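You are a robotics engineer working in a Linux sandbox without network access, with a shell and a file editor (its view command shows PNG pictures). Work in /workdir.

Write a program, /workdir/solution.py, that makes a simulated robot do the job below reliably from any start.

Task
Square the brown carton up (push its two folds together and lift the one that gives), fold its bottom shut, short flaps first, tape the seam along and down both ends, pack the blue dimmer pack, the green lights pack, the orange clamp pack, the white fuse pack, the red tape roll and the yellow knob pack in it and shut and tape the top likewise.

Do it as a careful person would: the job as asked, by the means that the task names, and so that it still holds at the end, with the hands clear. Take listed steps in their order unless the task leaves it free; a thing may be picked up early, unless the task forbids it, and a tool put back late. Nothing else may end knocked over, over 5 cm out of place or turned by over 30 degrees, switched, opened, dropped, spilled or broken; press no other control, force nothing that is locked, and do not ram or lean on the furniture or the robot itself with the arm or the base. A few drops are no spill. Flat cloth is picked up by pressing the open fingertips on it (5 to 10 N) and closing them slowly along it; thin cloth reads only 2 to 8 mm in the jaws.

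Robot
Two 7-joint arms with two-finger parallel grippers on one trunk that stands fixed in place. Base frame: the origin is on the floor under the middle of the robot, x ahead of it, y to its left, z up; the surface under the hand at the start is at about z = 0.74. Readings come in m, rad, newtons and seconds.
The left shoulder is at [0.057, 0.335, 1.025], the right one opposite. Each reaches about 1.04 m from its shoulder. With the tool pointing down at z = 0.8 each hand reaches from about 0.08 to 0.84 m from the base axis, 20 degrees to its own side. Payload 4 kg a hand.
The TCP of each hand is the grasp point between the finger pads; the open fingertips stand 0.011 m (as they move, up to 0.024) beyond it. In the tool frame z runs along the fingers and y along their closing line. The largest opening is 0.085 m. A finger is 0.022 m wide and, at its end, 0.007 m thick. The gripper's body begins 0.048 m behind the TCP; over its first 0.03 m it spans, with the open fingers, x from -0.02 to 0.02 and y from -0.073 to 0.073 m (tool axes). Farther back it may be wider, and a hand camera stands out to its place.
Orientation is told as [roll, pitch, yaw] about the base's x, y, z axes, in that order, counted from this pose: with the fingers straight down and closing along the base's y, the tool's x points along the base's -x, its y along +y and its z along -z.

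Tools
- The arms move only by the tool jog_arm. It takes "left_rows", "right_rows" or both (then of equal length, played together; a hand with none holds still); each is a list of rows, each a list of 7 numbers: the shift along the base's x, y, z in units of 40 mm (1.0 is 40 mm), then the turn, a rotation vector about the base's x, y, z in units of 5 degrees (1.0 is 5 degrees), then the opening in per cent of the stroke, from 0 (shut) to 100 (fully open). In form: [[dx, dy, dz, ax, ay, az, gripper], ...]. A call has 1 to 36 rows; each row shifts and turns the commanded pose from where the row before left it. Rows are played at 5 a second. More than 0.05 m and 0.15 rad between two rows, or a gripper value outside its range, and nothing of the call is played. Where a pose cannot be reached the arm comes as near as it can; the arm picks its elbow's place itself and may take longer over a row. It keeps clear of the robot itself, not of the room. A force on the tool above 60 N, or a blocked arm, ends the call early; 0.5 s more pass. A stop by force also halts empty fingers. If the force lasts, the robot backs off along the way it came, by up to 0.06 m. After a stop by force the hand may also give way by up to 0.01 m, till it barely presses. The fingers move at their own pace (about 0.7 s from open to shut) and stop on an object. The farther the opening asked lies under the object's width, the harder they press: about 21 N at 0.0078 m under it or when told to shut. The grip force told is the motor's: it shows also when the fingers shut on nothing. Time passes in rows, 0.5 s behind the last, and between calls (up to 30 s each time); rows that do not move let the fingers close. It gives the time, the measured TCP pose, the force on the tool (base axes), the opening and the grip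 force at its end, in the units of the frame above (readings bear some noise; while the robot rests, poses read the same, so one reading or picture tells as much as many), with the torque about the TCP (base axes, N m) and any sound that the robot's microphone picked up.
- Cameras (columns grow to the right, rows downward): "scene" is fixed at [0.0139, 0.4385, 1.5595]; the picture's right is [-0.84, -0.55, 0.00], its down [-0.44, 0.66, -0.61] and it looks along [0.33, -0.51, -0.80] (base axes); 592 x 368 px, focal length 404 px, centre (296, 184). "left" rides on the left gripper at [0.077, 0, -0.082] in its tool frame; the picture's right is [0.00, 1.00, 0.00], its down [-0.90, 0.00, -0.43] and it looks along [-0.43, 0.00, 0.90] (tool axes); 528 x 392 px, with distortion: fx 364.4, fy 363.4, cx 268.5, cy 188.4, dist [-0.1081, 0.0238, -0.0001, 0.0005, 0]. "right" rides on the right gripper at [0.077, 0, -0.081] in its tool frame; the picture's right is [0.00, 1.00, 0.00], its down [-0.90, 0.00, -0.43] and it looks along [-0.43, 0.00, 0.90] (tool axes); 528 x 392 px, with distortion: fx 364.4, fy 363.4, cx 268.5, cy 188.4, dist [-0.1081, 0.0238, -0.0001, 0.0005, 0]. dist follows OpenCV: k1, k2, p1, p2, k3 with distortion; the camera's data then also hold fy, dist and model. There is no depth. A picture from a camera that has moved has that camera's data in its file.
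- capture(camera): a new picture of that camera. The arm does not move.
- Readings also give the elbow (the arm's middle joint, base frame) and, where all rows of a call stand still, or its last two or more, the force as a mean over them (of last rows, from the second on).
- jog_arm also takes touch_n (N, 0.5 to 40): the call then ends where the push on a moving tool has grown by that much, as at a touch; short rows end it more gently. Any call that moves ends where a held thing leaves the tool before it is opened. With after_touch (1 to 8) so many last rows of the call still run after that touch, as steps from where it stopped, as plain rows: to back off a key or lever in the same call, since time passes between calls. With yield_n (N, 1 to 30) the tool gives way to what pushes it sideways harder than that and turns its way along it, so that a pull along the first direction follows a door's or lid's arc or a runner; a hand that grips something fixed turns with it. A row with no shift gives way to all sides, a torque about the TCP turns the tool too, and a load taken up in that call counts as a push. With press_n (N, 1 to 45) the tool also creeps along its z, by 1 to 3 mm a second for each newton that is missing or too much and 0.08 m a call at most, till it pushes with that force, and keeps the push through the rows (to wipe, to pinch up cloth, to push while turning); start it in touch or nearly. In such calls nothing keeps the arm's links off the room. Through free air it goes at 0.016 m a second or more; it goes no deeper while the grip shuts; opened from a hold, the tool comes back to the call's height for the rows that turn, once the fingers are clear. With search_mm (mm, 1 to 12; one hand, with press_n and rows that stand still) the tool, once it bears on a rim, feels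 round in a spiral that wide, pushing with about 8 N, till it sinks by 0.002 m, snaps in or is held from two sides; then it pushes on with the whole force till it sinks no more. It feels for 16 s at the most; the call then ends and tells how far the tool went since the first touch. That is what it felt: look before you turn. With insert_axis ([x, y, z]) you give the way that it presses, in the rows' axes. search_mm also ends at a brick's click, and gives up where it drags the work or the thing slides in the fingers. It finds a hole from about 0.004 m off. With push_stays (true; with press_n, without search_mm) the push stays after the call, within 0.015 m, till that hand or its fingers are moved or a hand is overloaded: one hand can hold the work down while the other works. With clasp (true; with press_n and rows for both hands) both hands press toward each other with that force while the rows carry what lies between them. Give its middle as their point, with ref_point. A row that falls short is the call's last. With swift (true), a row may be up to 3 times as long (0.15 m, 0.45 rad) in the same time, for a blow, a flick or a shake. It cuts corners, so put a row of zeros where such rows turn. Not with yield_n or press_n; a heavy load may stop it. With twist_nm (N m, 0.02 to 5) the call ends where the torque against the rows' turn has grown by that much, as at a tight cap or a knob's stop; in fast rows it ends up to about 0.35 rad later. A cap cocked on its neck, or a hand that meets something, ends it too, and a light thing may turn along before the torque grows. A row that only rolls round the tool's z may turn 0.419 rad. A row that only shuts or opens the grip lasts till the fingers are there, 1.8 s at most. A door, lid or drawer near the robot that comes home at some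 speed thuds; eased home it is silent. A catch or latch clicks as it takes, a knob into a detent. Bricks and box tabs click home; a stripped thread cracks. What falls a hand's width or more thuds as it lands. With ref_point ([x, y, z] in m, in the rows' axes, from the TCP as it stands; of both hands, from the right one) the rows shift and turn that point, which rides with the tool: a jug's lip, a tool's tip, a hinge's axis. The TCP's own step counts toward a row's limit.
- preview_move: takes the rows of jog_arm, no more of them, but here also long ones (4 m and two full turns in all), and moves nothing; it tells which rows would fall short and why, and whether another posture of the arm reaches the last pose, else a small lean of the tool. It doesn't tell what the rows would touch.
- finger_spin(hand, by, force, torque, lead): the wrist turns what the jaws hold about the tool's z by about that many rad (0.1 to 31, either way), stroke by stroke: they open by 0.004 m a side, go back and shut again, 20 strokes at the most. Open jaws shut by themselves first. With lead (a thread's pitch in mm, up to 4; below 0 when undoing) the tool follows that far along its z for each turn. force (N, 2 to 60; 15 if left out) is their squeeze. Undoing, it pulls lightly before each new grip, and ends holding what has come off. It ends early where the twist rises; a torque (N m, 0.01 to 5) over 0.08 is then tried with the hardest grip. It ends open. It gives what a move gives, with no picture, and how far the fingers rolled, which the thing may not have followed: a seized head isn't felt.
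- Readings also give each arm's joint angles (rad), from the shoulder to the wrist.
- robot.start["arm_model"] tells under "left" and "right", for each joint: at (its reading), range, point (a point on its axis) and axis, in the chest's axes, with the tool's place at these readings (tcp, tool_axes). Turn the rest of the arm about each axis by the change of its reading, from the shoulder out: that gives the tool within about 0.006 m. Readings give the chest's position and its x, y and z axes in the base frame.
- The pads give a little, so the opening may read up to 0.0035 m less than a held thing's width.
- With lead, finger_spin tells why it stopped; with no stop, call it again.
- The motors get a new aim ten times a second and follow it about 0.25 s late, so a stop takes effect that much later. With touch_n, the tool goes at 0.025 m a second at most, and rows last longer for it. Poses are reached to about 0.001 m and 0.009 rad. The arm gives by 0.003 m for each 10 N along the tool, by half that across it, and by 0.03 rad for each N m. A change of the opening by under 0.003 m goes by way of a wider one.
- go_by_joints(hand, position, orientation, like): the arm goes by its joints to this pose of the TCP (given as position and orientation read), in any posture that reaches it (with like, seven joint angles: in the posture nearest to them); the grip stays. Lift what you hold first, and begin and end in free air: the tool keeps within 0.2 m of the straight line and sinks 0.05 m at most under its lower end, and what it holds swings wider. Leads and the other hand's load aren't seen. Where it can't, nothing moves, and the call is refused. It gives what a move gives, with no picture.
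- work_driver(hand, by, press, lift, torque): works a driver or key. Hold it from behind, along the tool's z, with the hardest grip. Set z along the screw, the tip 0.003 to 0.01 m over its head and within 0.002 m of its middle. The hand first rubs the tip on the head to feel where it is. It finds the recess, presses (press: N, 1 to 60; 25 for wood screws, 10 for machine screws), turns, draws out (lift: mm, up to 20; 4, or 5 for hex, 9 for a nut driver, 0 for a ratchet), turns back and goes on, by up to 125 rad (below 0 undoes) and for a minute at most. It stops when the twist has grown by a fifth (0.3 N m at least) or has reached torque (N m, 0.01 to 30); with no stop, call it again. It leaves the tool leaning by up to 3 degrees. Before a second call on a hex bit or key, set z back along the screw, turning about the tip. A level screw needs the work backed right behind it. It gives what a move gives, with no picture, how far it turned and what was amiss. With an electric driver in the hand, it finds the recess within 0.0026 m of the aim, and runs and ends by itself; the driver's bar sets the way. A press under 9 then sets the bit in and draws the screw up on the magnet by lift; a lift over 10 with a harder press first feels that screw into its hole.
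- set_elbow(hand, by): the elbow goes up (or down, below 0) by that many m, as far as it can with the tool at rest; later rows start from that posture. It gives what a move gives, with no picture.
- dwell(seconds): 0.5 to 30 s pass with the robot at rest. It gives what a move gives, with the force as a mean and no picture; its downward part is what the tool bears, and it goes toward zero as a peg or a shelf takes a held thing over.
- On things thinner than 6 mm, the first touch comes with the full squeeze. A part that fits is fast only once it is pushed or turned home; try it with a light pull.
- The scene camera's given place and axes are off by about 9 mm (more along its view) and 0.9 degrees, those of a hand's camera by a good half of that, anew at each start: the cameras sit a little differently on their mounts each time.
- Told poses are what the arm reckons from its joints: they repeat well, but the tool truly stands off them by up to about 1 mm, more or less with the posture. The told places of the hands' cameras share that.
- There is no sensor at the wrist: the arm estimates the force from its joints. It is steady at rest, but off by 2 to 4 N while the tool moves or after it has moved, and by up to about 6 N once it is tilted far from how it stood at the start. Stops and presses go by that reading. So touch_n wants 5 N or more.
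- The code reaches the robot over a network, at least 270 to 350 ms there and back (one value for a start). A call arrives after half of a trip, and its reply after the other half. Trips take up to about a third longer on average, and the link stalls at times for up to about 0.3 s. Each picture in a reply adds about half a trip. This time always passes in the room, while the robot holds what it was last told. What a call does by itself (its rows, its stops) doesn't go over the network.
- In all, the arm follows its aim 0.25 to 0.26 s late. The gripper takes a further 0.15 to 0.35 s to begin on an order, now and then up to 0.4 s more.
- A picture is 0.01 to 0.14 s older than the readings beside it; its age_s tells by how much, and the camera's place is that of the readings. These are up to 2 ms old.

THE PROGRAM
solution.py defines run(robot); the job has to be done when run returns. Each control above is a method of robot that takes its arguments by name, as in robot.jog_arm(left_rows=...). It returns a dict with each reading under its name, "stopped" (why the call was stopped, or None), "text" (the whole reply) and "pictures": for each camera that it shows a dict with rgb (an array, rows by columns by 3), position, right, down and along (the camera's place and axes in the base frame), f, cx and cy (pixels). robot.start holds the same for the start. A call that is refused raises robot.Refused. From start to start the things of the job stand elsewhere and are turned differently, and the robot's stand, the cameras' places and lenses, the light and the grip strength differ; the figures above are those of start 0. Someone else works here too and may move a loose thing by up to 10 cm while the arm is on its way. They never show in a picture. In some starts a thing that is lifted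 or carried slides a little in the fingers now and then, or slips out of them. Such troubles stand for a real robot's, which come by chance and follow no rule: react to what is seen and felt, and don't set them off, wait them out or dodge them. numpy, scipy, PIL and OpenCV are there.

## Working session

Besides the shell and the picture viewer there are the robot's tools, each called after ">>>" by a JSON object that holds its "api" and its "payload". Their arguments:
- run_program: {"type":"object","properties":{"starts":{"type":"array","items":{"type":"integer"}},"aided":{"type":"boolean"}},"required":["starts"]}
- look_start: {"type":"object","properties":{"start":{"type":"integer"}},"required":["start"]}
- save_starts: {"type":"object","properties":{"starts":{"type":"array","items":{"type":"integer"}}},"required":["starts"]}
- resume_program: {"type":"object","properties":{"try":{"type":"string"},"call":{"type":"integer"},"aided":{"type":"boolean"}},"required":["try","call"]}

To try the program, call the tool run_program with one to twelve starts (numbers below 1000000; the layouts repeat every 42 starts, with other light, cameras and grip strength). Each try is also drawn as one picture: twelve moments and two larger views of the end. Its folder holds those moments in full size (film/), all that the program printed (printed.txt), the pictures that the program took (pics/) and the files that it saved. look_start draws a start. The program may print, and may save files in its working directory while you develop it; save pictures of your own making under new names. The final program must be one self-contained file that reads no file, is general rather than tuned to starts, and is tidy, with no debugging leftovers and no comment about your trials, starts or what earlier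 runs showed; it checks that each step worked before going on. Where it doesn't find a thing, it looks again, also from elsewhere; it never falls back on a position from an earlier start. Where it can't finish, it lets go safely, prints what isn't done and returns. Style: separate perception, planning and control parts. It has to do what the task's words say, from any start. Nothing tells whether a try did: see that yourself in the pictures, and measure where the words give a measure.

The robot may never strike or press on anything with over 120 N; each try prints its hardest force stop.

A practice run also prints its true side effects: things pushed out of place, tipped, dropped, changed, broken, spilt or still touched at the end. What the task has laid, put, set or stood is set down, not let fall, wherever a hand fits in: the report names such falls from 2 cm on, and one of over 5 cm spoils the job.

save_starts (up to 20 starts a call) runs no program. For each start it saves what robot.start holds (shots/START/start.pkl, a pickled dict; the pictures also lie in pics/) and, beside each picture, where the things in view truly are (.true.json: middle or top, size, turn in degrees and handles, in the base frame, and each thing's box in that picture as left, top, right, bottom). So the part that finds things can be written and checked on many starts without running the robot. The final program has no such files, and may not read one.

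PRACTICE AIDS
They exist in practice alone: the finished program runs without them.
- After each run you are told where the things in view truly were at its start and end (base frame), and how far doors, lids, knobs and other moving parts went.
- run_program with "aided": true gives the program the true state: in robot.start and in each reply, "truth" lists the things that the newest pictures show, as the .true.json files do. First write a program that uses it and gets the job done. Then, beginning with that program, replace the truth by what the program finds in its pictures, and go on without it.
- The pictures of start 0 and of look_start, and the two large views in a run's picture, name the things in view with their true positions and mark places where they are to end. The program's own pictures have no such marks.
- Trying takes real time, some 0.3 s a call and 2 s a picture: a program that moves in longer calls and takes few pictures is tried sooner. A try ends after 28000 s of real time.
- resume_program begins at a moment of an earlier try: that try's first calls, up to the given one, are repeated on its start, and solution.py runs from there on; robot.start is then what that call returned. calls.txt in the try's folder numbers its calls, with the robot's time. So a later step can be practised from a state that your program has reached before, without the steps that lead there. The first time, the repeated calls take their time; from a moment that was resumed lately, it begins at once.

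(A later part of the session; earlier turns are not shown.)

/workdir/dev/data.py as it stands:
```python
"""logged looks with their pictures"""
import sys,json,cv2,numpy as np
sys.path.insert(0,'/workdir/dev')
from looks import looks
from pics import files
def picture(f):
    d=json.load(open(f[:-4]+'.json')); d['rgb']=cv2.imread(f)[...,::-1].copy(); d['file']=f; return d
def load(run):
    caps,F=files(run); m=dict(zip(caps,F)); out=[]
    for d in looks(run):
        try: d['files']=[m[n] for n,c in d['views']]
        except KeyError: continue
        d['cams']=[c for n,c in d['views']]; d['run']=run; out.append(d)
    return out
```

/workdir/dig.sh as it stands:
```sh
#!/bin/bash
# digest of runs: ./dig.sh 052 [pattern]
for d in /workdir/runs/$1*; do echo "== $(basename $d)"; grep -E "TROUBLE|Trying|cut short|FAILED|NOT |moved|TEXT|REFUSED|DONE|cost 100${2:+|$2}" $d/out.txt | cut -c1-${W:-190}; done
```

>>> {"api": "run_program", "payload": {"starts": [76,78,79,80,81,82,83,84,85], "aided": true}}

```text
start 76: the program ran to its end; ended at 932 s after 321 calls; force stops 0; side effects: none; picture: runs/061_start76/film.png
truly, at the start (base frame, m): blue dimmer pack middle [0.545, 0.143, 0.771], turned -86.0 degrees; brown carton inside top [0.385, -0.187, 0.813], turned -108.0 degrees; green lights pack middle [0.548, 0.037, 0.771], turned -90.0 degrees; orange clamp pack middle [0.445, 0.14, 0.766], turned -91.0 degrees; white fuse pack middle [0.449, 0.034, 0.762], turned -84.0 degrees; red tape roll middle [0.347, 0.137, 0.76], turned -88.0 degrees; yellow knob pack middle [0.351, 0.031, 0.765], turned -92.0 degrees; goods board middle [0.447, 0.088, 0.745], turned -88.0 degrees; brown carton back top flap middle [0.465, -0.361, 0.751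], turned to 0.0 degrees (shut 90.0, open 0.0); brown carton front top flap middle [0.509, -0.228, 0.742], turned to 0.0 degrees (shut 90.0, open 0.0); brown carton left top flap middle [0.515, -0.198, 0.748], turned to 0.0 degrees (shut 90.0, open 0.0); brown carton back wall middle [0.383, -0.334, 0.751], turned to 178.0 degrees (shut 90.0, open 0.0); brown carton left wall middle [0.436, -0.172, 0.748], turned to 2.0 degrees (shut 90.0, open 0.0); carton leaflet middle [0.696, -0.271, 0.873], turned -98.0 degrees; grey laundry basket middle [0.68, 0.325, 0.785], turned -180.0 degrees; blue t-shirt middle [0.702, 0.334, 0.788], its own corners (two of the hem, then the upper outer ends) [[0.694, 0.428, 0.748], [0.721, 0.323, 0.746], [0.573, 0.414, 0.756], [0.762, 0.403, 0.745]], the middle of its top edge [0.67, 0.223, 0.748], 12% lying open
truly, at the end (base frame, m): brown carton middle [0.375, -0.133, 0.792], turned 44.0 degrees; blue tape gun middle [0.441, -0.604, 0.769], turned 3.0 degrees
truly, parts that move: brown carton back top flap turns from 90 (shut) to 0 (open) degrees: 0 at the start, -19.4 to 90.3 on the way, 90.1 at the end; brown carton front top flap turns from 90 (shut) to 0 (open) degrees: 0 at the start, -24.3 to 90.4 on the way, 90.3 at the end; brown carton left top flap turns from 90 (shut) to 0 (open) degrees: 0 at the start, 0 to 94.5 on the way, 90 at the end; brown carton back wall turns from 90 (shut) to 0 (open) degrees: 178 at the start, 46.1 to 178 on the way, 90.6 at the end; brown carton left wall turns from 90 (shut) to 0 (open) degrees: 2 at the start, 2 to 133.9 on the way, 89.4 at the end; brown carton back bottom flap turns from 90 (shut) to 0 (open) degrees: 0 at the start, -22.3 to 90.3 on the way, 90 at the end; brown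 carton left bottom flap turns from 90 (shut) to 0 (open) degrees: 0 at the start, 0 to 90 on the way, 89.7 at the end; brown carton front bottom flap turns from 90 (shut) to 0 (open) degrees: 0 at the start, -19.9 to 90.4 on the way, 90 at the end

start 78: the program ran to its end; ended at 880 s after 312 calls; force stops 0; side effects: none; picture: runs/061_start78/film.png
truly, at the start (base frame, m): blue dimmer pack middle [0.54, 0.192, 0.771], turned -88.0 degrees; brown carton inside top [0.387, -0.1, 0.813], turned -100.0 degrees; green lights pack middle [0.54, 0.086, 0.771], turned -92.0 degrees; orange clamp pack middle [0.44, 0.192, 0.766], turned -93.0 degrees; white fuse pack middle [0.44, 0.086, 0.762], turned -86.0 degrees; red tape roll middle [0.342, 0.192, 0.76], turned -90.0 degrees; yellow knob pack middle [0.342, 0.086, 0.765], turned -94.0 degrees; blue t-shirt middle [0.703, 0.383, 0.788], its own corners (two of the hem, then the upper outer ends) [[0.694, 0.477, 0.748], [0.722, 0.373, 0.746], [0.573, 0.463, 0.756], [0.762, 0.452, 0.745]], the middle of its top edge [0.67, 0.272, 0.748], 12% lying open; grey laundry basket middle [0.68, 0.375, 0.785], turned 180.0 degrees; brown carton left wall middle [0.437, -0.078, 0.748], turned to 2.0 degrees (shut 90.0, open 0.0); goods board middle [0.44, 0.14, 0.745], turned -90.0 degrees; brown carton back wall middle [0.406, -0.245, 0.751], turned to 178.0 degrees (shut 90.0, open 0.0); brown carton left top flap middle [0.518, -0.093, 0.748], turned to 0.0 degrees (shut 90.0, open 0.0); brown carton front top flap middle [0.516, -0.123, 0.742], turned to 0.0 degrees (shut 90.0, open 0.0); brown carton back top flap middle [0.491, -0.261, 0.751], turned to 0.0 degrees (shut 90.0, open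 0.0); brown carton left bottom flap middle [0.356, -0.063, 0.748], turned to 0.0 degrees (shut 90.0, open 0.0)
truly, at the end (base frame, m): brown carton middle [0.405, -0.086, 0.792], turned 39.0 degrees; blue tape gun middle [0.452, -0.548, 0.769], turned 8.0 degrees; goods board middle [0.44, 0.14, 0.745], turned -90.0 degrees
truly, parts that move: brown carton left wall turns from 90 (shut) to 0 (open) degrees: 2 at the start, 2 to 135 on the way, 87.2 at the end; brown carton back wall turns from 90 (shut) to 0 (open) degrees: 178 at the start, 45 to 178 on the way, 92.8 at the end; brown carton left top flap turns from 90 (shut) to 0 (open) degrees: 0 at the start, 0 to 93.3 on the way, 90 at the end; brown carton front top flap turns from 90 (shut) to 0 (open) degrees: 0 at the start, -21.3 to 90.3 on the way, 90.3 at the end; brown carton back top flap turns from 90 (shut) to 0 (open) degrees: 0 at the start, -20.1 to 90.1 on the way, 89.9 at the end; brown carton left bottom flap turns from 90 (shut) to 0 (open) degrees: 0 at the start, 0 to 94.1 on the way, 89.7 at the end; brown carton front bottom flap turns from 90 (shut) to 0 (open) degrees: 0 at the start, -20.6 to 90.4 on the way, 90 at the end; brown carton back bottom flap turns from 90 (shut) to 0 (open) degrees: 0 at the start, -20.7 to 90.3 on the way, 90 at the end

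start 79: the program ran to its end; ended at 892 s after 316 calls; force stops 0; side effects: none; picture: runs/061_start79/film.png
truly, at the start (base frame, m): brown carton middle [0.473, -0.278, 0.742], turned -91.0 degrees; blue dimmer pack middle [0.54, 0.042, 0.771], turned -88.0 degrees; brown carton inside top [0.429, -0.277, 0.813], turned -91.0 degrees; green lights pack middle [0.54, -0.064, 0.771], turned -92.0 degrees; orange clamp pack middle [0.44, 0.042, 0.766], turned -93.0 degrees; white fuse pack middle [0.44, -0.064, 0.762], turned -86.0 degrees; red tape roll middle [0.342, 0.042, 0.76], turned -90.0 degrees; yellow knob pack middle [0.342, -0.064, 0.765], turned -94.0 degrees; goods board middle [0.44, -0.01, 0.745], turned -90.0 degrees; brown carton back bottom flap middle [0.384, -0.416, 0.751], turned to 0.0 degrees (shut 90.0, open 0.0); brown carton back wall middle [0.47, -0.418, 0.751], turned to 178.0 degrees (shut 90.0, open 0.0); brown carton front bottom flap middle [0.387, -0.276, 0.742], turned to 0.0 degrees (shut 90.0, open 0.0); brown carton left bottom flap middle [0.392, -0.246, 0.748], turned to 0.0 degrees (shut 90.0, open 0.0); brown carton left wall middle [0.474, -0.248, 0.748], turned to 2.0 degrees (shut 90.0, open 0.0); brown carton back top flap middle [0.556, -0.42, 0.751], turned to 0.0 degrees (shut 90.0, open 0.0); brown carton left top flap middle [0.557, -0.25, 0.748], turned to 0.0 degrees (shut 90.0, open 0.0)
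truly, at the end (base frame, m): brown carton middle [0.39, -0.236, 0.792], turned 35.0 degrees; blue tape gun middle [0.452, -0.675, 0.769], turned -1.0 degrees; brown carton left top flap middle [0.378, -0.33, 0.839], turned to 90.0 degrees (shut 90.0, open 0.0)
truly, parts that move: brown carton back bottom flap turns from 90 (shut) to 0 (open) degrees: 0 at the start, -20.6 to 90.3 on the way, 90 at the end; brown carton back wall turns from 90 (shut) to 0 (open) degrees: 178 at the start, 45 to 178 on the way, 92.5 at the end; brown carton front bottom flap turns from 90 (shut) to 0 (open) degrees: 0 at the start, -22.1 to 90.4 on the way, 90 at the end; brown carton left bottom flap turns from 90 (shut) to 0 (open) degrees: 0 at the start, 0 to 92.9 on the way, 89.7 at the end; brown carton left wall turns from 90 (shut) to 0 (open) degrees: 2 at the start, 2 to 135 on the way, 87.5 at the end; brown carton back top flap turns from 90 (shut) to 0 (open) degrees: 0 at the start, -21.4 to 90.3 on the way, 90.1 at the end; brown carton left top flap turns from 90 (shut) to 0 (open) degrees: 0 at the start, 0 to 95.2 on the way, 90 at the end; brown carton front top flap turns from 90 (shut) to 0 (open) degrees: 0 at the start, -19.4 to 90.3 on the way, 90.3 at the end

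start 80: the program ran to its end; ended at 1002 s after 352 calls; force stops 0; side effects: none; picture: runs/061_start80/film.png
truly, at the start (base frame, m): brown carton middle [0.373, -0.245, 0.742], turned -106.0 degrees; blue dimmer pack middle [0.492, 0.037, 0.771], turned -89.0 degrees; brown carton inside top [0.33, -0.233, 0.813], turned -106.0 degrees; green lights pack middle [0.49, -0.069, 0.771], turned -93.0 degrees; orange clamp pack middle [0.392, 0.039, 0.766], turned -94.0 degrees; white fuse pack middle [0.39, -0.067, 0.762], turned -87.0 degrees; red tape roll middle [0.294, 0.04, 0.76], turned -91.0 degrees; yellow knob pack middle [0.292, -0.066, 0.765], turned -95.0 degrees; carton leaflet middle [0.653, -0.363, 0.873], turned -88.0 degrees; goods board middle [0.391, -0.013, 0.745], turned -91.0 degrees; brown carton back top flap middle [0.419, -0.404, 0.751], turned to 0.0 degrees (shut 90.0, open 0.0); blue tape gun middle [0.404, -0.705, 0.769], turned -6.0 degrees; brown carton back wall middle [0.335, -0.38, 0.751], turned to 178.0 degrees (shut 90.0, open 0.0); grey laundry basket middle [0.63, 0.225, 0.785], turned -180.0 degrees; blue t-shirt middle [0.652, 0.233, 0.788], its own corners (two of the hem, then the upper outer ends) [[0.644, 0.328, 0.748], [0.671, 0.223, 0.746], [0.523, 0.314, 0.756], [0.712, 0.303, 0.745]], the middle of its top edge [0.62, 0.123, 0.748], 12% lying open; brown carton front top flap middle [0.456, -0.269, 0.742], turned to 0.0 degrees (shut 90.0, open 0.0)
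truly, at the end (base frame, m): brown carton middle [0.372, -0.226, 0.792], turned 36.0 degrees; blue tape gun middle [0.394, -0.705, 0.769], turned -7.0 degrees; blue t-shirt middle [0.652, 0.233, 0.788], its own corners (two of the hem, then the upper outer ends) [[0.644, 0.328, 0.748], [0.671, 0.223, 0.746], [0.523, 0.314, 0.756], [0.712, 0.303, 0.745]], the middle of its top edge [0.62, 0.123, 0.748], 12% lying open; grey laundry basket middle [0.63, 0.225, 0.785], turned -180.0 degrees; brown carton left top flap middle [0.361, -0.323, 0.839], turned to 90.0 degrees (shut 90.0, open 0.0)
truly, parts that move: brown carton back top flap turns from 90 (shut) to 0 (open) degrees: 0 at the start, -18.9 to 90.3 on the way, 90.2 at the end; brown carton back wall turns from 90 (shut) to 0 (open) degrees: 178 at the start, 45 to 178 on the way, 90.5 at the end; brown carton front top flap turns from 90 (shut) to 0 (open) degrees: 0 at the start, -19.7 to 90.3 on the way, 90.3 at the end; brown carton left top flap turns from 90 (shut) to 0 (open) degrees: 0 at the start, 0 to 93.9 on the way, 90 at the end; brown carton left wall turns from 90 (shut) to 0 (open) degrees: 2 at the start, 2 to 135 on the way, 89.5 at the end; brown carton back bottom flap turns from 90 (shut) to 0 (open) degrees: 0 at the start, -21.7 to 90.3 on the way, 90 at the end; brown carton left bottom flap turns from 90 (shut) to 0 (open) degrees: 0 at the start, 0 to 90 on the way, 89.7 at the end; brown carton front bottom flap turns from 90 (shut) to 0 (open) degrees: 0 at the start, -20.7 to 90.3 on the way, 90 at the end

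start 81: the program ran to its end; ended at 551 s after 212 calls; force stops 0; side effects: none; picture: runs/061_start81/film.png
truly, at the start (base frame, m): brown carton middle [0.379, -0.224, 0.742], turned -83.0 degrees; blue dimmer pack middle [0.398, -0.046, 0.771], turned -175.0 degrees; brown carton inside top [0.334, -0.229, 0.813], turned -83.0 degrees; green lights pack middle [0.292, -0.052, 0.771], turned -179.0 degrees; orange clamp pack middle [0.392, 0.054, 0.766], turned -180.0 degrees; white fuse pack middle [0.286, 0.048, 0.762], turned -173.0 degrees; red tape roll middle [0.386, 0.152, 0.76], turned -177.0 degrees; yellow knob pack middle [0.28, 0.146, 0.765], turned 179.0 degrees; blue t-shirt middle [0.652, 0.283, 0.788], its own corners (two of the hem, then the upper outer ends) [[0.644, 0.378, 0.748], [0.671, 0.273, 0.746], [0.523, 0.364, 0.756], [0.712, 0.353, 0.745]], the middle of its top edge [0.62, 0.173, 0.748], 12% lying open; grey laundry basket middle [0.63, 0.275, 0.785], turned -180.0 degrees; goods board middle [0.34, 0.051, 0.745], turned -177.0 degrees; brown carton back top flap middle [0.482, -0.351, 0.751], turned to 0.0 degrees (shut 90.0, open 0.0); brown carton back wall middle [0.396, -0.362, 0.751], turned to 178.0 degrees (shut 90.0, open 0.0); carton leaflet middle [0.658, -0.267, 0.873], turned -88.0 degrees; brown carton front top flap middle [0.464, -0.213, 0.742], turned to 0.0 degrees (shut 90.0, open 0.0); brown carton back bottom flap middle [0.311, -0.373, 0.751], turned to 0.0 degrees (shut 90.0, open 0.0)
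truly, at the end (base frame, m): brown carton middle [0.383, -0.187, 0.861], turned -151.0 degrees; blue dimmer pack middle [0.398, -0.046, 0.771], turned -175.0 degrees; brown carton inside top [0.417, -0.25, 0.906], turned -151.0 degrees; green lights pack middle [0.292, -0.052, 0.771], turned -179.0 degrees; orange clamp pack middle [0.392, 0.054, 0.766], turned -180.0 degrees; white fuse pack middle [0.286, 0.048, 0.762], turned -173.0 degrees; red tape roll middle [0.386, 0.152, 0.76], turned -177.0 degrees; yellow knob pack middle [0.28, 0.146, 0.765], turned 179.0 degrees; blue tape gun middle [0.401, -0.615, 0.769], turned 9.0 degrees; brown carton front bottom flap middle [0.4, -0.219, 0.912], turned to 90.3 degrees (shut 90.0, open 0.0); brown carton right bottom flap middle [0.358, -0.283, 0.908], turned to 90.1 degrees (shut 90.0, open 0.0); brown carton left bottom flap middle [0.474, -0.219, 0.908], turned to 90.0 degrees (shut 90.0, open 0.0); brown carton back bottom flap middle [0.432, -0.283, 0.912], turned to 90.0 degrees (shut 90.0, open 0.0); brown carton right wall middle [0.326, -0.3, 0.861], turned to 88.9 degrees (shut 90.0, open 0.0); brown carton left wall middle [0.505, -0.202, 0.861], turned to 88.8 degrees (shut 90.0, open 0.0); brown carton back wall middle [0.449, -0.315, 0.861], turned to 91.2 degrees (shut 90.0, open 0.0)
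truly, parts that move: brown carton back top flap turns from 90 (shut) to 0 (open) degrees: 0 at the start, 0 to 1.1 on the way, 1.1 at the end; brown carton back wall turns from 90 (shut) to 0 (open) degrees: 178 at the start, 45 to 178 on the way, 91.2 at the end; brown carton front top flap turns from 90 (shut) to 0 (open) degrees: 0 at the start, -0.5 to 0.5 on the way, 0.1 at the end; brown carton back bottom flap turns from 90 (shut) to 0 (open) degrees: 0 at the start, -21.9 to 90.3 on the way, 90 at the end; brown carton front bottom flap turns from 90 (shut) to 0 (open) degrees: 0 at the start, -21.4 to 90.4 on the way, 90.3 at the end; brown carton left wall turns from 90 (shut) to 0 (open) degrees: 2 at the start, 2 to 135 on the way, 88.8 at the end; brown carton left bottom flap turns from 90 (shut) to 0 (open) degrees: 0 at the start, 0 to 94 on the way, 90 at the end; brown carton left top flap turns from 90 (shut) to 0 (open) degrees: 0 at the start, 0 to 0 on the way, -0 at the end

start 82: the program ran to its end; ended at 1026 s after 352 calls; force stops 0; side effects: none; picture: runs/061_start82/film.png
truly, at the start (base frame, m): brown carton middle [0.42, -0.125, 0.742], turned -90.0 degrees; blue dimmer pack middle [0.54, 0.192, 0.771], turned -88.0 degrees; brown carton inside top [0.375, -0.125, 0.813], turned -90.0 degrees; green lights pack middle [0.54, 0.086, 0.771], turned -92.0 degrees; orange clamp pack middle [0.44, 0.192, 0.766], turned -93.0 degrees; white fuse pack middle [0.44, 0.086, 0.762], turned -86.0 degrees; red tape roll middle [0.342, 0.192, 0.76], turned -90.0 degrees; yellow knob pack middle [0.342, 0.086, 0.765], turned -94.0 degrees; carton leaflet middle [0.71, -0.195, 0.873], turned -90.0 degrees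; brown carton back top flap middle [0.506, -0.265, 0.751], turned to 0.0 degrees (shut 90.0, open 0.0); goods board middle [0.44, 0.14, 0.745], turned -90.0 degrees; brown carton front top flap middle [0.506, -0.125, 0.742], turned to 0.0 degrees (shut 90.0, open 0.0); brown carton left top flap middle [0.502, -0.095, 0.748], turned to 0.0 degrees (shut 90.0, open 0.0); brown carton back wall middle [0.42, -0.265, 0.751], turned to 178.0 degrees (shut 90.0, open 0.0); brown carton left wall middle [0.42, -0.095, 0.748], turned to 2.0 degrees (shut 90.0, open 0.0); brown carton back bottom flap middle [0.334, -0.265, 0.751], turned to 0.0 degrees (shut 90.0, open 0.0)
truly, at the end (base frame, m): brown carton middle [0.399, -0.087, 0.792], turned 41.0 degrees; blue tape gun middle [0.45, -0.525, 0.769], turned -1.0 degrees; goods board middle [0.44, 0.14, 0.745], turned -90.0 degrees; blue t-shirt middle [0.703, 0.383, 0.788], its own corners (two of the hem, then the upper outer ends) [[0.694, 0.477, 0.748], [0.722, 0.373, 0.746], [0.573, 0.463, 0.756], [0.762, 0.452, 0.745]], the middle of its top edge [0.67, 0.272, 0.748], 12% lying open; grey laundry basket middle [0.68, 0.375, 0.785], turned 180.0 degrees
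truly, parts that move: brown carton back top flap turns from 90 (shut) to 0 (open) degrees: 0 at the start, -20.1 to 90.1 on the way, 90 at the end; brown carton front top flap turns from 90 (shut) to 0 (open) degrees: 0 at the start, -22.9 to 90.3 on the way, 90.3 at the end; brown carton left top flap turns from 90 (shut) to 0 (open) degrees: 0 at the start, 0 to 94.6 on the way, 90 at the end; brown carton back wall turns from 90 (shut) to 0 (open) degrees: 178 at the start, 45 to 178 on the way, 90.6 at the end; brown carton left wall turns from 90 (shut) to 0 (open) degrees: 2 at the start, 2 to 135 on the way, 89.4 at the end; brown carton back bottom flap turns from 90 (shut) to 0 (open) degrees: 0 at the start, -21.7 to 90.3 on the way, 90 at the end; brown carton left bottom flap turns from 90 (shut) to 0 (open) degrees: 0 at the start, 0 to 90 on the way, 89.7 at the end; brown carton front bottom flap turns from 90 (shut) to 0 (open) degrees: 0 at the start, -20.7 to 90.4 on the way, 90 at the end

start 83: the program ran to its end; ended at 909 s after 315 calls; force stops 0; side effects: none; picture: runs/061_start83/film.png
truly, at the start (base frame, m): brown carton middle [0.42, -0.125, 0.742], turned -90.0 degrees; blue dimmer pack middle [0.54, 0.192, 0.771], turned -88.0 degrees; brown carton inside top [0.375, -0.125, 0.813], turned -90.0 degrees; green lights pack middle [0.54, 0.086, 0.771], turned -92.0 degrees; orange clamp pack middle [0.44, 0.192, 0.766], turned -93.0 degrees; white fuse pack middle [0.44, 0.086, 0.762], turned -86.0 degrees; red tape roll middle [0.342, 0.192, 0.76], turned -90.0 degrees; yellow knob pack middle [0.342, 0.086, 0.765], turned -94.0 degrees; brown carton back top flap middle [0.506, -0.265, 0.751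], turned to 0.0 degrees (shut 90.0, open 0.0); carton leaflet middle [0.71, -0.195, 0.873], turned -90.0 degrees; brown carton back wall middle [0.42, -0.265, 0.751], turned to 178.0 degrees (shut 90.0, open 0.0); brown carton front top flap middle [0.506, -0.125, 0.742], turned to 0.0 degrees (shut 90.0, open 0.0); goods board middle [0.44, 0.14, 0.745], turned -90.0 degrees; brown carton left top flap middle [0.502, -0.095, 0.748], turned to 0.0 degrees (shut 90.0, open 0.0); brown carton left wall middle [0.42, -0.095, 0.748], turned to 2.0 degrees (shut 90.0, open 0.0); brown carton back bottom flap middle [0.334, -0.265, 0.751], turned to 0.0 degrees (shut 90.0, open 0.0)
truly, at the end (base frame, m): brown carton middle [0.403, -0.092, 0.792], turned 40.0 degrees; blue tape gun middle [0.452, -0.524, 0.769], turned -1.0 degrees; goods board middle [0.44, 0.14, 0.745], turned -90.0 degrees; blue t-shirt middle [0.702, 0.384, 0.788], its own corners (two of the hem, then the upper outer ends) [[0.694, 0.478, 0.748], [0.721, 0.373, 0.746], [0.573, 0.464, 0.756], [0.762, 0.453, 0.745]], the middle of its top edge [0.67, 0.273, 0.748], 12% lying open
truly, parts that move: brown carton back top flap turns from 90 (shut) to 0 (open) degrees: 0 at the start, -19.3 to 90.2 on the way, 90 at the end; brown carton back wall turns from 90 (shut) to 0 (open) degrees: 178 at the start, 45 to 178 on the way, 92.8 at the end; brown carton front top flap turns from 90 (shut) to 0 (open) degrees: 0 at the start, -22.7 to 90.3 on the way, 90.3 at the end; brown carton left top flap turns from 90 (shut) to 0 (open) degrees: 0 at the start, 0 to 94.6 on the way, 90 at the end; brown carton left wall turns from 90 (shut) to 0 (open) degrees: 2 at the start, 2 to 135 on the way,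 87.2 at the end; brown carton back bottom flap turns from 90 (shut) to 0 (open) degrees: 0 at the start, -21.6 to 90.3 on the way, 90 at the end; brown carton left bottom flap turns from 90 (shut) to 0 (open) degrees: 0 at the start, 0 to 92.7 on the way, 89.7 at the end; brown carton front bottom flap turns from 90 (shut) to 0 (open) degrees: 0 at the start, -20.3 to 90.4 on the way, 90 at the end

start 84: the program ran to its end; ended at 1053 s after 357 calls; force stops 0; side effects: none; picture: runs/061_start84/film.png
truly, at the start (base frame, m): brown carton middle [0.379, -0.084, 0.742], turned -75.0 degrees; blue dimmer pack middle [0.465, 0.235, 0.771], turned -89.0 degrees; brown carton inside top [0.336, -0.095, 0.814], turned -75.0 degrees; green lights pack middle [0.464, 0.129, 0.771], turned -93.0 degrees; orange clamp pack middle [0.365, 0.237, 0.766], turned -94.0 degrees; red tape roll middle [0.267, 0.238, 0.76], turned -91.0 degrees; carton leaflet middle [0.656, -0.15, 0.873], turned -91.0 degrees; brown carton back top flap middle [0.499, -0.196, 0.751], turned to -0.1 degrees (shut 90.0, open 0.0); goods board middle [0.365, 0.185, 0.745], turned -91.0 degrees; brown carton back wall middle [0.416, -0.219, 0.751], turned to 178.0 degrees (shut 90.0, open 0.0); brown carton front top flap middle [0.463, -0.061, 0.742], turned to 0.0 degrees (shut 90.0, open 0.0); brown carton left top flap middle [0.451, -0.033, 0.748], turned to 0.0 degrees (shut 90.0, open 0.0); brown carton left wall middle [0.371, -0.055, 0.748], turned to 2.0 degrees (shut 90.0, open 0.0); grey laundry basket middle [0.63, 0.425, 0.785], turned -180.0 degrees; blue t-shirt middle [0.652, 0.433, 0.788], its own corners (two of the hem, then the upper outer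 ends) [[0.644, 0.528, 0.748], [0.671, 0.423, 0.746], [0.523, 0.514, 0.756], [0.712, 0.503, 0.745]], the middle of its top edge [0.62, 0.323, 0.748], 12% lying open; brown carton back bottom flap middle [0.333, -0.241, 0.751], turned to 0.0 degrees (shut 90.0, open 0.0)
truly, at the end (base frame, m): brown carton middle [0.267, -0.065, 0.792], turned 70.0 degrees; blue tape gun middle [0.402, -0.474, 0.769], turned 10.0 degrees; blue t-shirt middle [0.652, 0.433, 0.788], its own corners (two of the hem, then the upper outer ends) [[0.644, 0.528, 0.748], [0.671, 0.423, 0.746], [0.523, 0.514, 0.756], [0.712, 0.503, 0.745]], the middle of its top edge [0.62, 0.323, 0.748], 12% lying open; grey laundry basket middle [0.63, 0.425, 0.785], turned -180.0 degrees
truly, parts that move: brown carton back top flap turns from 90 (shut) to 0 (open) degrees: -0.1 at the start, -20 to 90.3 on the way, 90.2 at the end; brown carton back wall turns from 90 (shut) to 0 (open) degrees: 178 at the start, 45 to 178 on the way, 90.6 at the end; brown carton front top flap turns from 90 (shut) to 0 (open) degrees: 0 at the start, -22.8 to 90.4 on the way, 90.3 at the end; brown carton left top flap turns from 90 (shut) to 0 (open) degrees: 0 at the start, 0 to 94.9 on the way, 90 at the end; brown carton left wall turns from 90 (shut) to 0 (open) degrees: 2 at the start, 2 to 135 on the way, 89.4 at the end; brown carton back bottom flap turns from 90 (shut) to 0 (open) degrees: 0 at the start, -20 to 90.4 on the way, 90 at the end; brown carton front bottom flap turns from 90 (shut) to 0 (open) degrees: -0 at the start, -21.4 to 90.4 on the way, 90 at the end; brown carton left bottom flap turns from 90 (shut) to 0 (open) degrees: 0 at the start, 0 to 93.2 on the way, 89.7 at the end

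start 85: the program ran to its end; ended at 850 s after 298 calls; force stops 0; side effects: none; picture: runs/061_start85/film.png
truly, at the start (base frame, m): brown carton middle [0.42, -0.225, 0.742], turned -90.0 degrees; blue dimmer pack middle [0.449, -0.003, 0.771], turned -176.0 degrees; brown carton inside top [0.375, -0.225, 0.813], turned -90.0 degrees; green lights pack middle [0.343, -0.007, 0.771], turned -180.0 degrees; orange clamp pack middle [0.445, 0.097, 0.766], turned 179.0 degrees; white fuse pack middle [0.339, 0.093, 0.762], turned -174.0 degrees; red tape roll middle [0.441, 0.195, 0.76], turned -178.0 degrees; yellow knob pack middle [0.335, 0.191, 0.765], turned 178.0 degrees; carton leaflet middle [0.71, -0.295, 0.873], turned -90.0 degrees; brown carton back top flap middle [0.506, -0.365, 0.751], turned to 0.0 degrees (shut 90.0, open 0.0); brown carton front top flap middle [0.506, -0.225, 0.742], turned to 0.0 degrees (shut 90.0, open 0.0); brown carton left top flap middle [0.503, -0.195, 0.748], turned to 0.0 degrees (shut 90.0, open 0.0); brown carton back wall middle [0.42, -0.365, 0.751], turned to 178.0 degrees (shut 90.0, open 0.0); brown carton left wall middle [0.42, -0.195, 0.748], turned to 2.0 degrees (shut 90.0, open 0.0); goods board middle [0.393, 0.095, 0.745], turned -178.0 degrees; brown carton back bottom flap middle [0.334, -0.365, 0.751], turned to 0.0 degrees (shut 90.0, open 0.0)
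truly, at the end (base frame, m): brown carton middle [0.36, -0.193, 0.792], turned 45.0 degrees; blue tape gun middle [0.45, -0.626, 0.769], turned -1.0 degrees
truly, parts that move: brown carton back top flap turns from 90 (shut) to 0 (open) degrees: 0 at the start, -20.7 to 90.1 on the way, 90 at the end; brown carton front top flap turns from 90 (shut) to 0 (open) degrees: 0 at the start, -20.2 to 90.3 on the way, 90.3 at the end; brown carton left top flap turns from 90 (shut) to 0 (open) degrees: 0 at the start, 0 to 94.9 on the way, 90 at the end; brown carton back wall turns from 90 (shut) to 0 (open) degrees: 178 at the start, 45 to 178 on the way, 90.5 at the end; brown carton left wall turns from 90 (shut) to 0 (open) degrees: 2 at the start, 2 to 135 on the way, 89.5 at the end; brown carton back bottom flap turns from 90 (shut) to 0 (open) degrees: 0 at the start, -21.8 to 90.3 on the way, 90 at the end; brown carton front bottom flap turns from 90 (shut) to 0 (open) degrees: 0 at the start, -19.1 to 90.4 on the way, 90 at the end; brown carton left bottom flap turns from 90 (shut) to 0 (open) degrees: 0 at the start, 0 to 90.2 on the way, 89.7 at the end
```

```bash
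cd /workdir; W=170 ./dig.sh 061 "GRIP|LEG|SEAM|FALLEN|INSIDE" | grep -v "left the tool\|heard: snap"
```

```text
== 061_start76
[45 139s] moved LYING 7 e0.27 c1.10 s0.66 true [ -0.7 -10.    0.    0. ]
[54 166s] NOT FOUND LYING l [ 0.421 -0.244] 84 off 133 e0.12 c0.99 s0.97 [ 0  1  0  3 -1] err [-47.9 -73.4   0.   -0.4] 
[105 315s] GRIP [0. 0. 0.] -0.2 0
[123 362s] GRIP [-1. -0. -0.] 2.2 0
[135 392s] SEAM 0.89
[137 396s] LEG -1 0.064
  [199] TEXT ["stopped in row 16 (left hand): the force on the tool changed by as much as was asked; the commanded pose now lies on the row's line, as far along as t"]
[231 662s] moved OPEN 94 e0.20 c0.98 s0.52 true [ 1.2 -3.   0.   0.1]
[243 702s] moved OPEN 5 e0.23 c0.81 s0.75 true [-6.8  6.9  0.  -0. ]
[255 738s] moved OPEN 10 e0.37 c0.99 s0.44 true [ 6.2 -7.8  0.  -0.1]
[289 842s] GRIP [ 0.  0. -1.] 1.3 0
[308 890s] GRIP [-1.  0. -1.] 2.3 0
[315 909s] SEAM 1.00
[317 915s] LEG 1 0.088
[319 923s] LEG -1 0.088
[321 932s] DONE
== 061_start78
[48 151s] moved LYING 8 e0.29 c1.15 s0.70 true [-1.4 -9.3  0.   0.8]
[54 169s] NOT FOUND LYING r [ 0.451 -0.174] 89 off 144 e0.13 c1.24 s0.59 [ 1  0  4  0 -4] err [-21.7 -53.9   0.    4.2] 
[77 225s] moved TUBE 6 e0.41 c0.91 s0.47 true [ 3.2 -6.9  0.   0.5]
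[111 320s] GRIP [ 1.  0. -1.] 1.3 0
[127 363s] GRIP [-1.  0. -1.] 3.7 0
[134 382s] SEAM 0.94
[136 385s] LEG 1 0.062
[138 389s] LEG -1 0.064
[277 784s] GRIP [ 2.  0. -0.] 1.1 0
[296 832s] GRIP [-0.  0. -1.] 3.1 0
[303 852s] SEAM 0.94
[305 857s] LEG 1 0.088
[310 868s] LEG -1 0.088
[312 880s] DONE
== 061_start79
[26 63s] moved FLAT 4 e0.37 c1.14 s0.66 true [0.3 0.1 0.  0.1]
[52 158s] moved LYING 10 e0.29 c1.01 s0.74 true [-0.7 -5.   0.  -0.1]
[114 327s] GRIP [-2. -0.  8.] 3.3 0
[129 369s] GRIP [-3.  0.  8.] 2.7 0
[136 390s] SEAM 0.78
[138 394s] LEG 1 0.062
[140 398s] LEG -1 0.060
  [184] TEXT ["stopped in row 19 (right hand): the force on the tool changed by as much as was asked; the commanded pose now lies on the row's line, as far along as "]
[284 801s] GRIP [ 0.  0. -2.] 2.0 0
[301 843s] GRIP [ 0.  0. -1.] 2.7 0
[308 866s] SEAM 0.72
[312 876s] LEG 1 0.088
[314 884s] LEG -1 0.088
[316 892s] DONE
== 061_start80
[58 172s] NOT FOUND LYING l [ 0.326 -0.322] 88 off 124 e0.12 c0.89 s1.00 [ 0 -2  0  0  1] err [-36.4 -49.    0.    4.2] 
[111 320s] GRIP [2. 0. 1.] -1.6 0
[128 366s] GRIP [2. 0. 1.] 1.0 0
[135 387s] SEAM 0.78
[137 390s] LEG 1 0.062
[141 400s] LEG -1 0.062
[156 460s] NOT FOUND BOTTOM_TAPED r [ 0.39  -0.285] 4 off 63 e0.09 c0.68 s1.00 [-2 90 90 90 90] err [8.2 9.1 0.  9.6] 
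Trying again to pack the green lights pack: the right hand has lost its hold.
[199 597s] TROUBLE ['pack', 'take', 'play', '<lambda>', 'check_hold']
[202 605s] INSIDE green lights pack False true [0.18  0.119 0.024] yaw -72 tilt 0 age 0
[204 611s] FALLEN green  [ 0.48 -0.12] [ 0.497 -0.079  0.764] -72 tilt 14 e0.48 c0.82 s1.00 true [ 0.489 -0.079  0.771] yaw -72 tilt 0 age 0
[208 619s] FALLEN green  [ 0.5  -0.08] [ 0.491 -0.078  0.771] -73 tilt 0 e0.46 c0.72 s1.00 true [ 0.489 -0.079  0.771] yaw -72 tilt 0 age 0
Trying again to tape the top: the right hand has lost its hold.
[299 868s] TROUBLE ['tape', 'take_gun', 'play', '<lambda>', 'check_hold']
[300 870s]   plan look look_down 0.0s cost 100.0 []
[302 872s] FALLEN GUN [ 0.38 -0.72] [ 0.386 -0.737  0.769] -10 tilt 0 e0.55 c1.00 s0.96 true [ 0.386 -0.736  0.769] yaw -10 tilt 0 age 0
[302 872s]   plan look look_down 0.0s cost 100.0 []
[304 877s]   plan look look_down 0.0s cost 100.0 []
[306 881s] FALLEN GUN [ 0.39 -0.74] [ 0.386 -0.736  0.769] -10 tilt 0 e0.52 c0.95 s1.00 true [ 0.386 -0.736  0.769] yaw -10 tilt 0 age 0
[321 912s] GRIP [ 1.  0. -0.] 0.4 0
[337 954s] GRIP [ 0.  0. -1.] 1.9 0
[344 976s] SEAM 0.83
[346 979s] LEG 1 0.088
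[348 985s] LEG -1 0.088
[352 1001s] DONE
== 061_start81
[54 158s] NOT FOUND LYING l [ 0.328 -0.29 ] 89 off 98 e0.13 c0.89 s1.00 [0 4 0 0 1] err [-51.8 -45.    0.    3.7] 
[107 304s] GRIP [-0.  0.  0.] -0.9 0
[126 352s] GRIP [-1.  0.  1.] 2.3 0
[136 382s] SEAM 0.67
Trying again to tape the bottom: the tape does not lie along the seam.
[136 382s] TROUBLE ['tape', '__exit__', 'changing', 'check_tape']
Trying again to tape the bottom: the right hand has lost its hold.
[147 405s] TROUBLE ['tape', 'take_gun', 'play', '<lambda>', 'check_hold']
[151 411s] FALLEN GUN [ 0.39 -0.63] [ 0.403 -0.667  0.769] 16 tilt 0 e0.44 c0.94 s1.00 true [ 0.401 -0.666  0.769] yaw 16 tilt 0 age 0
[151 411s]   plan look look_down 0.0s cost 100.0 []
[153 414s]   plan look look_down 0.0s cost 100.0 []
[155 417s] FALLEN GUN [ 0.4  -0.67] [ 0.402 -0.665  0.769] 16 tilt 0 e0.53 c0.92 s1.00 true [ 0.401 -0.666  0.769] yaw 16 tilt 0 age 0
Trying again to tape the bottom: the right hand has lost its hold.
[163 433s] TROUBLE ['tape', 'take_gun', 'grasp', 'play', '<lambda>', 'check_hold']
[164 435s]   plan look look_down 0.0s cost 100.0 []
[166 437s] FALLEN GUN [ 0.39 -0.69] [ 0.404 -0.671  0.769] 16 tilt 0 e0.58 c0.99 s0.94 true [ 0.403 -0.672  0.769] yaw 16 tilt 0 age 0
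[166 437s]   plan look look_down 0.0s cost 100.0 []
[168 440s]   plan look look_down 0.0s cost 100.0 []
[170 444s] FALLEN GUN [ 0.4  -0.67] [ 0.405 -0.671  0.769] 16 tilt 0 e0.55 c0.91 s1.00 true [ 0.403 -0.672  0.769] yaw 16 tilt 0 age 0
[184 474s] GRIP [-2.  0.  2.] -3.0 0
[202 521s] GRIP [-3.  0.  3.] 1.4 0
[212 550s] SEAM 0.67
[212 550s] FAILED (Trouble('the tape does not lie along the seam'), ['do', 'tape', '__exit__', 'changing', 'check_tape'])
== 061_start82
[41 143s] moved LYING 13 e0.35 c1.21 s0.63 true [-1.2 -6.9  0.   0.8]
[55 176s] NOT FOUND LYING l [ 0.407 -0.168] 84 off 98 e0.11 c0.92 s1.00 [0 0 0 5 0] err [-64.9 -42.7   0.   -0.6] 
[81 255s] moved TUBE 12 e0.37 c0.99 s0.46 true [  6.  -10.6   0.   -0.3]
[120 368s] GRIP [ 1.  0. -1.] 1.1 0
[137 414s] GRIP [ 1.  0. -1.] 3.2 0
[144 435s] SEAM 0.94
[146 439s] LEG 1 0.062
[148 443s] LEG -1 0.062
[148 443s]   plan turn_over carry 3.7s cost 100.0 []
[244 721s] moved OPEN 82 e0.20 c0.91 s0.52 true [-0.6  2.   0.   0.3]
[256 762s] moved OPEN 7 e0.21 c0.82 s0.76 true [-7.5  3.8  0.  -1.3]
[279 834s] moved TOP_BEGUN 8 e0.34 c0.83 s0.82 true [ 5.  -5.3  0.   0.3]
Trying again to tape the top: the right hand has lost its hold.
[300 894s] TROUBLE ['tape', 'reach_for', 'approach', 'approach', 'swing', 'go_to', '<lambda>', 'check_hold']
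[303 899s] FALLEN GUN [ 0.52 -0.39] [ 0.481 -0.485  0.769] -5 tilt 0 e0.40 c0.96 s0.90 true [ 0.48  -0.485  0.769] yaw -4 tilt 0 age 0
[303 899s]   plan look look_down 1.1s cost 100.0 []
[307 907s] FALLEN GUN [ 0.48 -0.49] [ 0.48  -0.486  0.769] -4 tilt 0 e0.45 c0.90 s1.00 true [ 0.48  -0.485  0.769] yaw -4 tilt 0 age 0
[321 936s] GRIP [ 0.  0. -1.] 2.0 0
[339 985s] GRIP [-0.  0. -2.] 3.3 0
[346 1006s] SEAM 0.94
[348 1009s] LEG 1 0.088
[350 1014s] LEG -1 0.088
[352 1026s] DONE
== 061_start83
[46 150s] NOT FOUND LYING l [ 0.438 -0.148] 90 off 107 e0.15 c0.88 s1.00 [ 1  0  0  3 24] err [25.6 -5.   0.   5.3] 
[100 298s] GRIP [2. 0. 0.] 0.0 0
[118 345s] GRIP [ 1.  0. -0.] 1.6 0
[125 366s] SEAM 0.94
[127 371s] LEG 1 0.060
[129 375s] LEG -1 0.062
[223 646s] moved OPEN 89 e0.22 c0.93 s0.50 true [-0.9  1.4  0.   0.8]
[258 754s] moved TOP_BEGUN 6 e0.28 c0.74 s0.83 true [ 5.1 -5.6  0.  -0. ]
[283 819s] GRIP [2. 0. 0.] 0.8 0
[302 868s] GRIP [ 1.  0. -1.] 2.0 0
[309 889s] SEAM 0.94
[311 893s] LEG 1 0.088
[313 898s] LEG -1 0.088
[315 909s] DONE
== 061_start84
[48 146s] moved LYING 12 e0.30 c0.97 s0.76 true [-1.4 -5.2  0.   0.2]
[53 161s] moved LYING 12 e0.30 c0.98 s0.77 true [-1.8 -5.1  0.  -0.1]
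[62 182s]   plan stand_up swing_to 16.2s cost 100.0 []
[71 218s]   plan push_short_flaps spread_long_flaps 7.0s cost 100.0 []
[86 269s] moved TUBE 21 e0.36 c0.99 s0.46 true [ 5.4 -7.6  0.  -3.8]
[123 375s] GRIP [-1.  0. -1.] 1.2 0
[141 421s] GRIP [-0.  0. -0.] 3.2 0
[149 444s] SEAM 0.89
[154 454s] LEG 1 0.060
[156 458s] LEG -1 0.062
[156 458s]   plan turn_over carry 1.6s cost 100.0 []
[174 518s] NOT FOUND BOTTOM_TAPED r [ 0.378 -0.074] 6 off 104 e0.10 c0.67 s1.00 [ 3 90 90 90 90] err [-0.  19.5  0.  10.4] 
Trying again to turn the carton over: the right hand has lost its hold.
[180 547s] TROUBLE ['turn_over', 'swing_to', 'play', '<lambda>', 'check_hold']
[183 562s] moved OPEN inf e0.05 c1.28 s0.56 true [  8.1 -18.8   1.5 -48.9]
[185 568s] NOT FOUND OPEN r [ 0.37  -0.122] -40 off 94 e0.11 c0.97 s1.00 [-3 -9  7  0  5] err [  0.5 -47.9   1.5 -84.3] 
[240 722s] moved OPEN 12 e0.25 c0.90 s0.36 true [ 3.   0.2  0.  -0.4]
[273 806s] moved OPEN 93 e0.16 c1.06 s0.48 true [ 3.   0.2  0.  -0.4]
[285 845s] moved OPEN 1 e0.31 c0.78 s0.75 true [-8.5  2.5  0.  -0.4]
[293 870s] moved OPEN 10 e0.41 c0.91 s0.41 true [ 4.8 -1.1  0.   2.3]
[301 898s] moved TOP_BEGUN 9 e0.26 c0.77 s0.85 true [-8.1  2.8  0.  -0.1]
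[326 965s] GRIP [1. 0. 1.] 0.0 0
[344 1012s] GRIP [-1.  0. -1.] 2.0 0
[351 1032s] SEAM 1.00
[353 1038s] LEG 1 0.088
[355 1046s] LEG -1 0.088
[357 1053s] DONE
== 061_start85
[36 120s] moved LYING 11 e0.35 c1.10 s0.63 true [-1.4 -6.1  0.  -0. ]
[103 298s] GRIP [ 1.  0. -1.] 1.2 0
[119 341s] GRIP [ 0.  0. -2.] 2.8 0
[126 362s] SEAM 1.00
[128 366s] LEG 1 0.062
[130 373s] LEG -1 0.062
[145 431s] NOT FOUND BOTTOM_TAPED l [ 0.343 -0.174] 6 off 154 e0.11 c0.61 s0.97 [-2 90 90 90 90] err [-86.7  43.1   0.   10.8] 
[269 767s] GRIP [-0.  0. -1.] 0.7 0
[285 809s] GRIP [-1. -0. -1.] 3.6 0
[292 829s] SEAM 1.00
[294 833s] LEG 1 0.088
[296 841s] LEG -1 0.088
[298 850s] DONE
```

```bash
cd /workdir && cat dev/pv.py | head -60; cat tmp/q7.py; ls runs/061_start81/pics | tail -20
```

```text
"""offline perception bench"""
import sys,time,glob,os,pickle
sys.path.insert(0,'/workdir/dev')
from data import *
for _f in sorted(glob.glob('/workdir/src/[a-c]_*.py'))+sorted(glob.glob('/workdir/src/e[0-9]_*.py')): exec(compile(open(_f).read(),_f,'exec'))
np.set_printoptions(precision=3,suppress=True,linewidth=170)
_s=open('/workdir/dev/stub.py').read(); exec(_s[_s.index('def shear_of'):_s.index('class Eyes')])
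_st=pickle.load(open('/workdir/shots/19/start.pkl','rb')); PL=Planner(_st,Room())
def tool(read,h): return frame(read[h+'_position'],Rotation.from_euler('xyz',read[h+'_orientation']).as_matrix()@DOWN)
def mkview(f,cam,read,mount=None):
    v=View(picture(f),Flaws(*mount) if mount else Flaws()); v.file=f; v.cam=cam
    if cam!='scene':
        for c in finger_hulls(read[cam+'_width']): v.hide_hull(apply(tool(read,cam),c))
    for h in HANDS:
        if h!=cam: v.hide_balls(PL.chains[h].balls(np.array(read[h+'_joint angles'])))
    return v
def mounts(run):
    f=f'/workdir/runs/{run}/flaws.pkl'
    if not os.path.exists(f):
        M={}
        for d in load(run):
            if d['kind']=='calibrate' and d['cams'][0] not in M:
                vs=[mkview(*a) for a in zip(d['files'],d['cams'],d['reads'])]; M[d['cams'][0]]=(mount_error(vs),white_of(d['cams'][0],vs))
        pickle.dump(M,open(f,'wb'))
    return pickle.load(open(f,'rb'))
def views(d):
    M=mounts(d['run']); return [mkview(f,c,r,M[c]) for f,c,r in zip(d['files'],d['cams'],d.get('reads') or [d['read']]*9)]
def sheet(ims,cols,scale=1,out='/workdir/tmp/m.png'):
    ims=[cv2.resize(i,None,fx=scale,fy=scale,interpolation=cv2.INTER_AREA) if scale!=1 else i for i in ims]
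    H=max(i.shape[0] for i in ims);W=max(i.shape[1] for i in ims)
    ims=[cv2.copyMakeBorder(i,0,H-i.shape[0],0,W-i.shape[1],0) for i in ims]
    while len(ims)%cols: ims.append(np.zeros_like(ims[0]))
    cv2.imwrite(out,np.vstack([np.hstack(ims[i:i+cols]) for i in range(0,len(ims),cols)])[...,::-1])
def draw(v,thing,pose,shape,colour=(0,255,0),im=None):
    im=v.rgb.copy() if im is None else im; m=marks_of(model_of(thing,shape),pose,v,0.004); u,w,_=v.pixels(apply(pose,m.points))
    for a,b in zip(u,w):
        if abs(a)<2000 and abs(b)<2000: cv2.circle(im,(int(a*16),int(b*16)),8,colour,-1,cv2.LINE_AA,4)
    return im
def label(im,t): cv2.putText(im,t,(4,18),0,0.6,(255,255,0),1,cv2.LINE_AA); return im
def thing_of(d):
    t=globals().get(d['thing']) or [g for g in GOODS if g.name==d['thing']][0]
    if t in (TUBE,OPEN):
        a=[x['now'] for n,x in d['truth'].items() if n.startswith(('brown carton left','brown carton right')) and n.endswith(('bottom' if t is TUBE else 'top')+' flap') and x['at']>=d['n']-12]
        if a and max(a)>45: t=BOTTOM_BEGUN if t is TUBE else TOP_BEGUN
    return t
def error(thing,pose,T):
    per=90 if thing.name.startswith('yellow') else 360 if thing in (FLAT,GUN) else 180
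    R=pose[:3,:3]@T[:3,:3].T
    return np.r_[(place(pose)-place(T))[:2]*1000, 0 if 'red' in thing.name else wrap(atan2(R[1,0],R[0,0]),per)]
"""regression: replays logged finds and packed checks"""
exec(open('/workdir/dev/pv.py').read())
import multiprocessing as mp
pat=re.compile(sys.argv[1]); G={g.name:g for g in GOODS}
def one(run):
    out=[]
    try: L=load(run); mounts(run)
    except Exception: return out
    for d in L:
        if d['kind'] not in('find','packed','is_at') or not pat.search(d['kind']+' '+d['thing']): continue
        try: vs=views(d)
        except KeyError: continue
        thing=globals().get(d['thing']) or G[d['thing']]; FIT=[]
        global likely
        lk=likely
        def likely(t,f,*a): FIT.append(f); return lk(t,f,*a)
        if d['kind']=='find': ok=locate(thing,vs,d['near'],d['reach'],d['turn']); fit=FIT[0]
        elif d['kind']=='is_at': ok=moved_by(thing,vs,d['near'],d['shape'])<1; fit=FIT[0]
        else:
            f=Fitter(thing,vs); near=d['near']@thing.slot(thing.along); fit=f.finish(f.best_pose(near,(),(0.035,0.035),30),()); ok=lies_at(thing,vs[0],near)
        likely=lk
        try: T=true_pose(thing,fit.pose,d['truth']); err=error(thing,fit.pose,T)
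        except Exception: err=np.full(3,np.nan)
        out.append((run,d['n'],d['kind']+(' survey' if len(vs)>2 else ''),d['thing'],d['cams'][-1][0],bool(ok),*fit[2:],err))
    return out
runs=[r for r in sorted(os.listdir('/workdir/runs')) if r>=(sys.argv[2] if len(sys.argv)>2 else '051')]
with mp.Pool(2) as p: A=sum(p.map(one,runs,1),[])
for key in sorted({a[2:4] for a in A}):
    B=[a for a in A if a[2:4]==key]; v=np.array([a[6:9] for a in B]); e=np.array([norm(a[9][:2]) for a in B])
    print(*key,len(B),'ok',sum(a[5] for a in B),'e',np.percentile(v[:,0],(0,10,50)).round(2),'c',np.percentile(v[:,1],(0,10,50)).round(2),'err',np.nanpercentile(e,(50,90,100)).round(1))
    for a in B:
        if not a[5] or norm(a[9][:2])>12: print('     ',a[0][:3]+a[0][9:],a[1],a[4],a[5],np.round(a[6:9],2),a[9].round())
185_right.json
185_right.png
187_right.json
187_right.png
196_right.json
196_right.png
199_right.json
199_right.png
201_right.json
201_right.png
203_right.json
203_right.png
215_left.json
215_left.png
216_right.json
216_right.png
236_right.json
236_right.png
247_left.json
247_left.png
```

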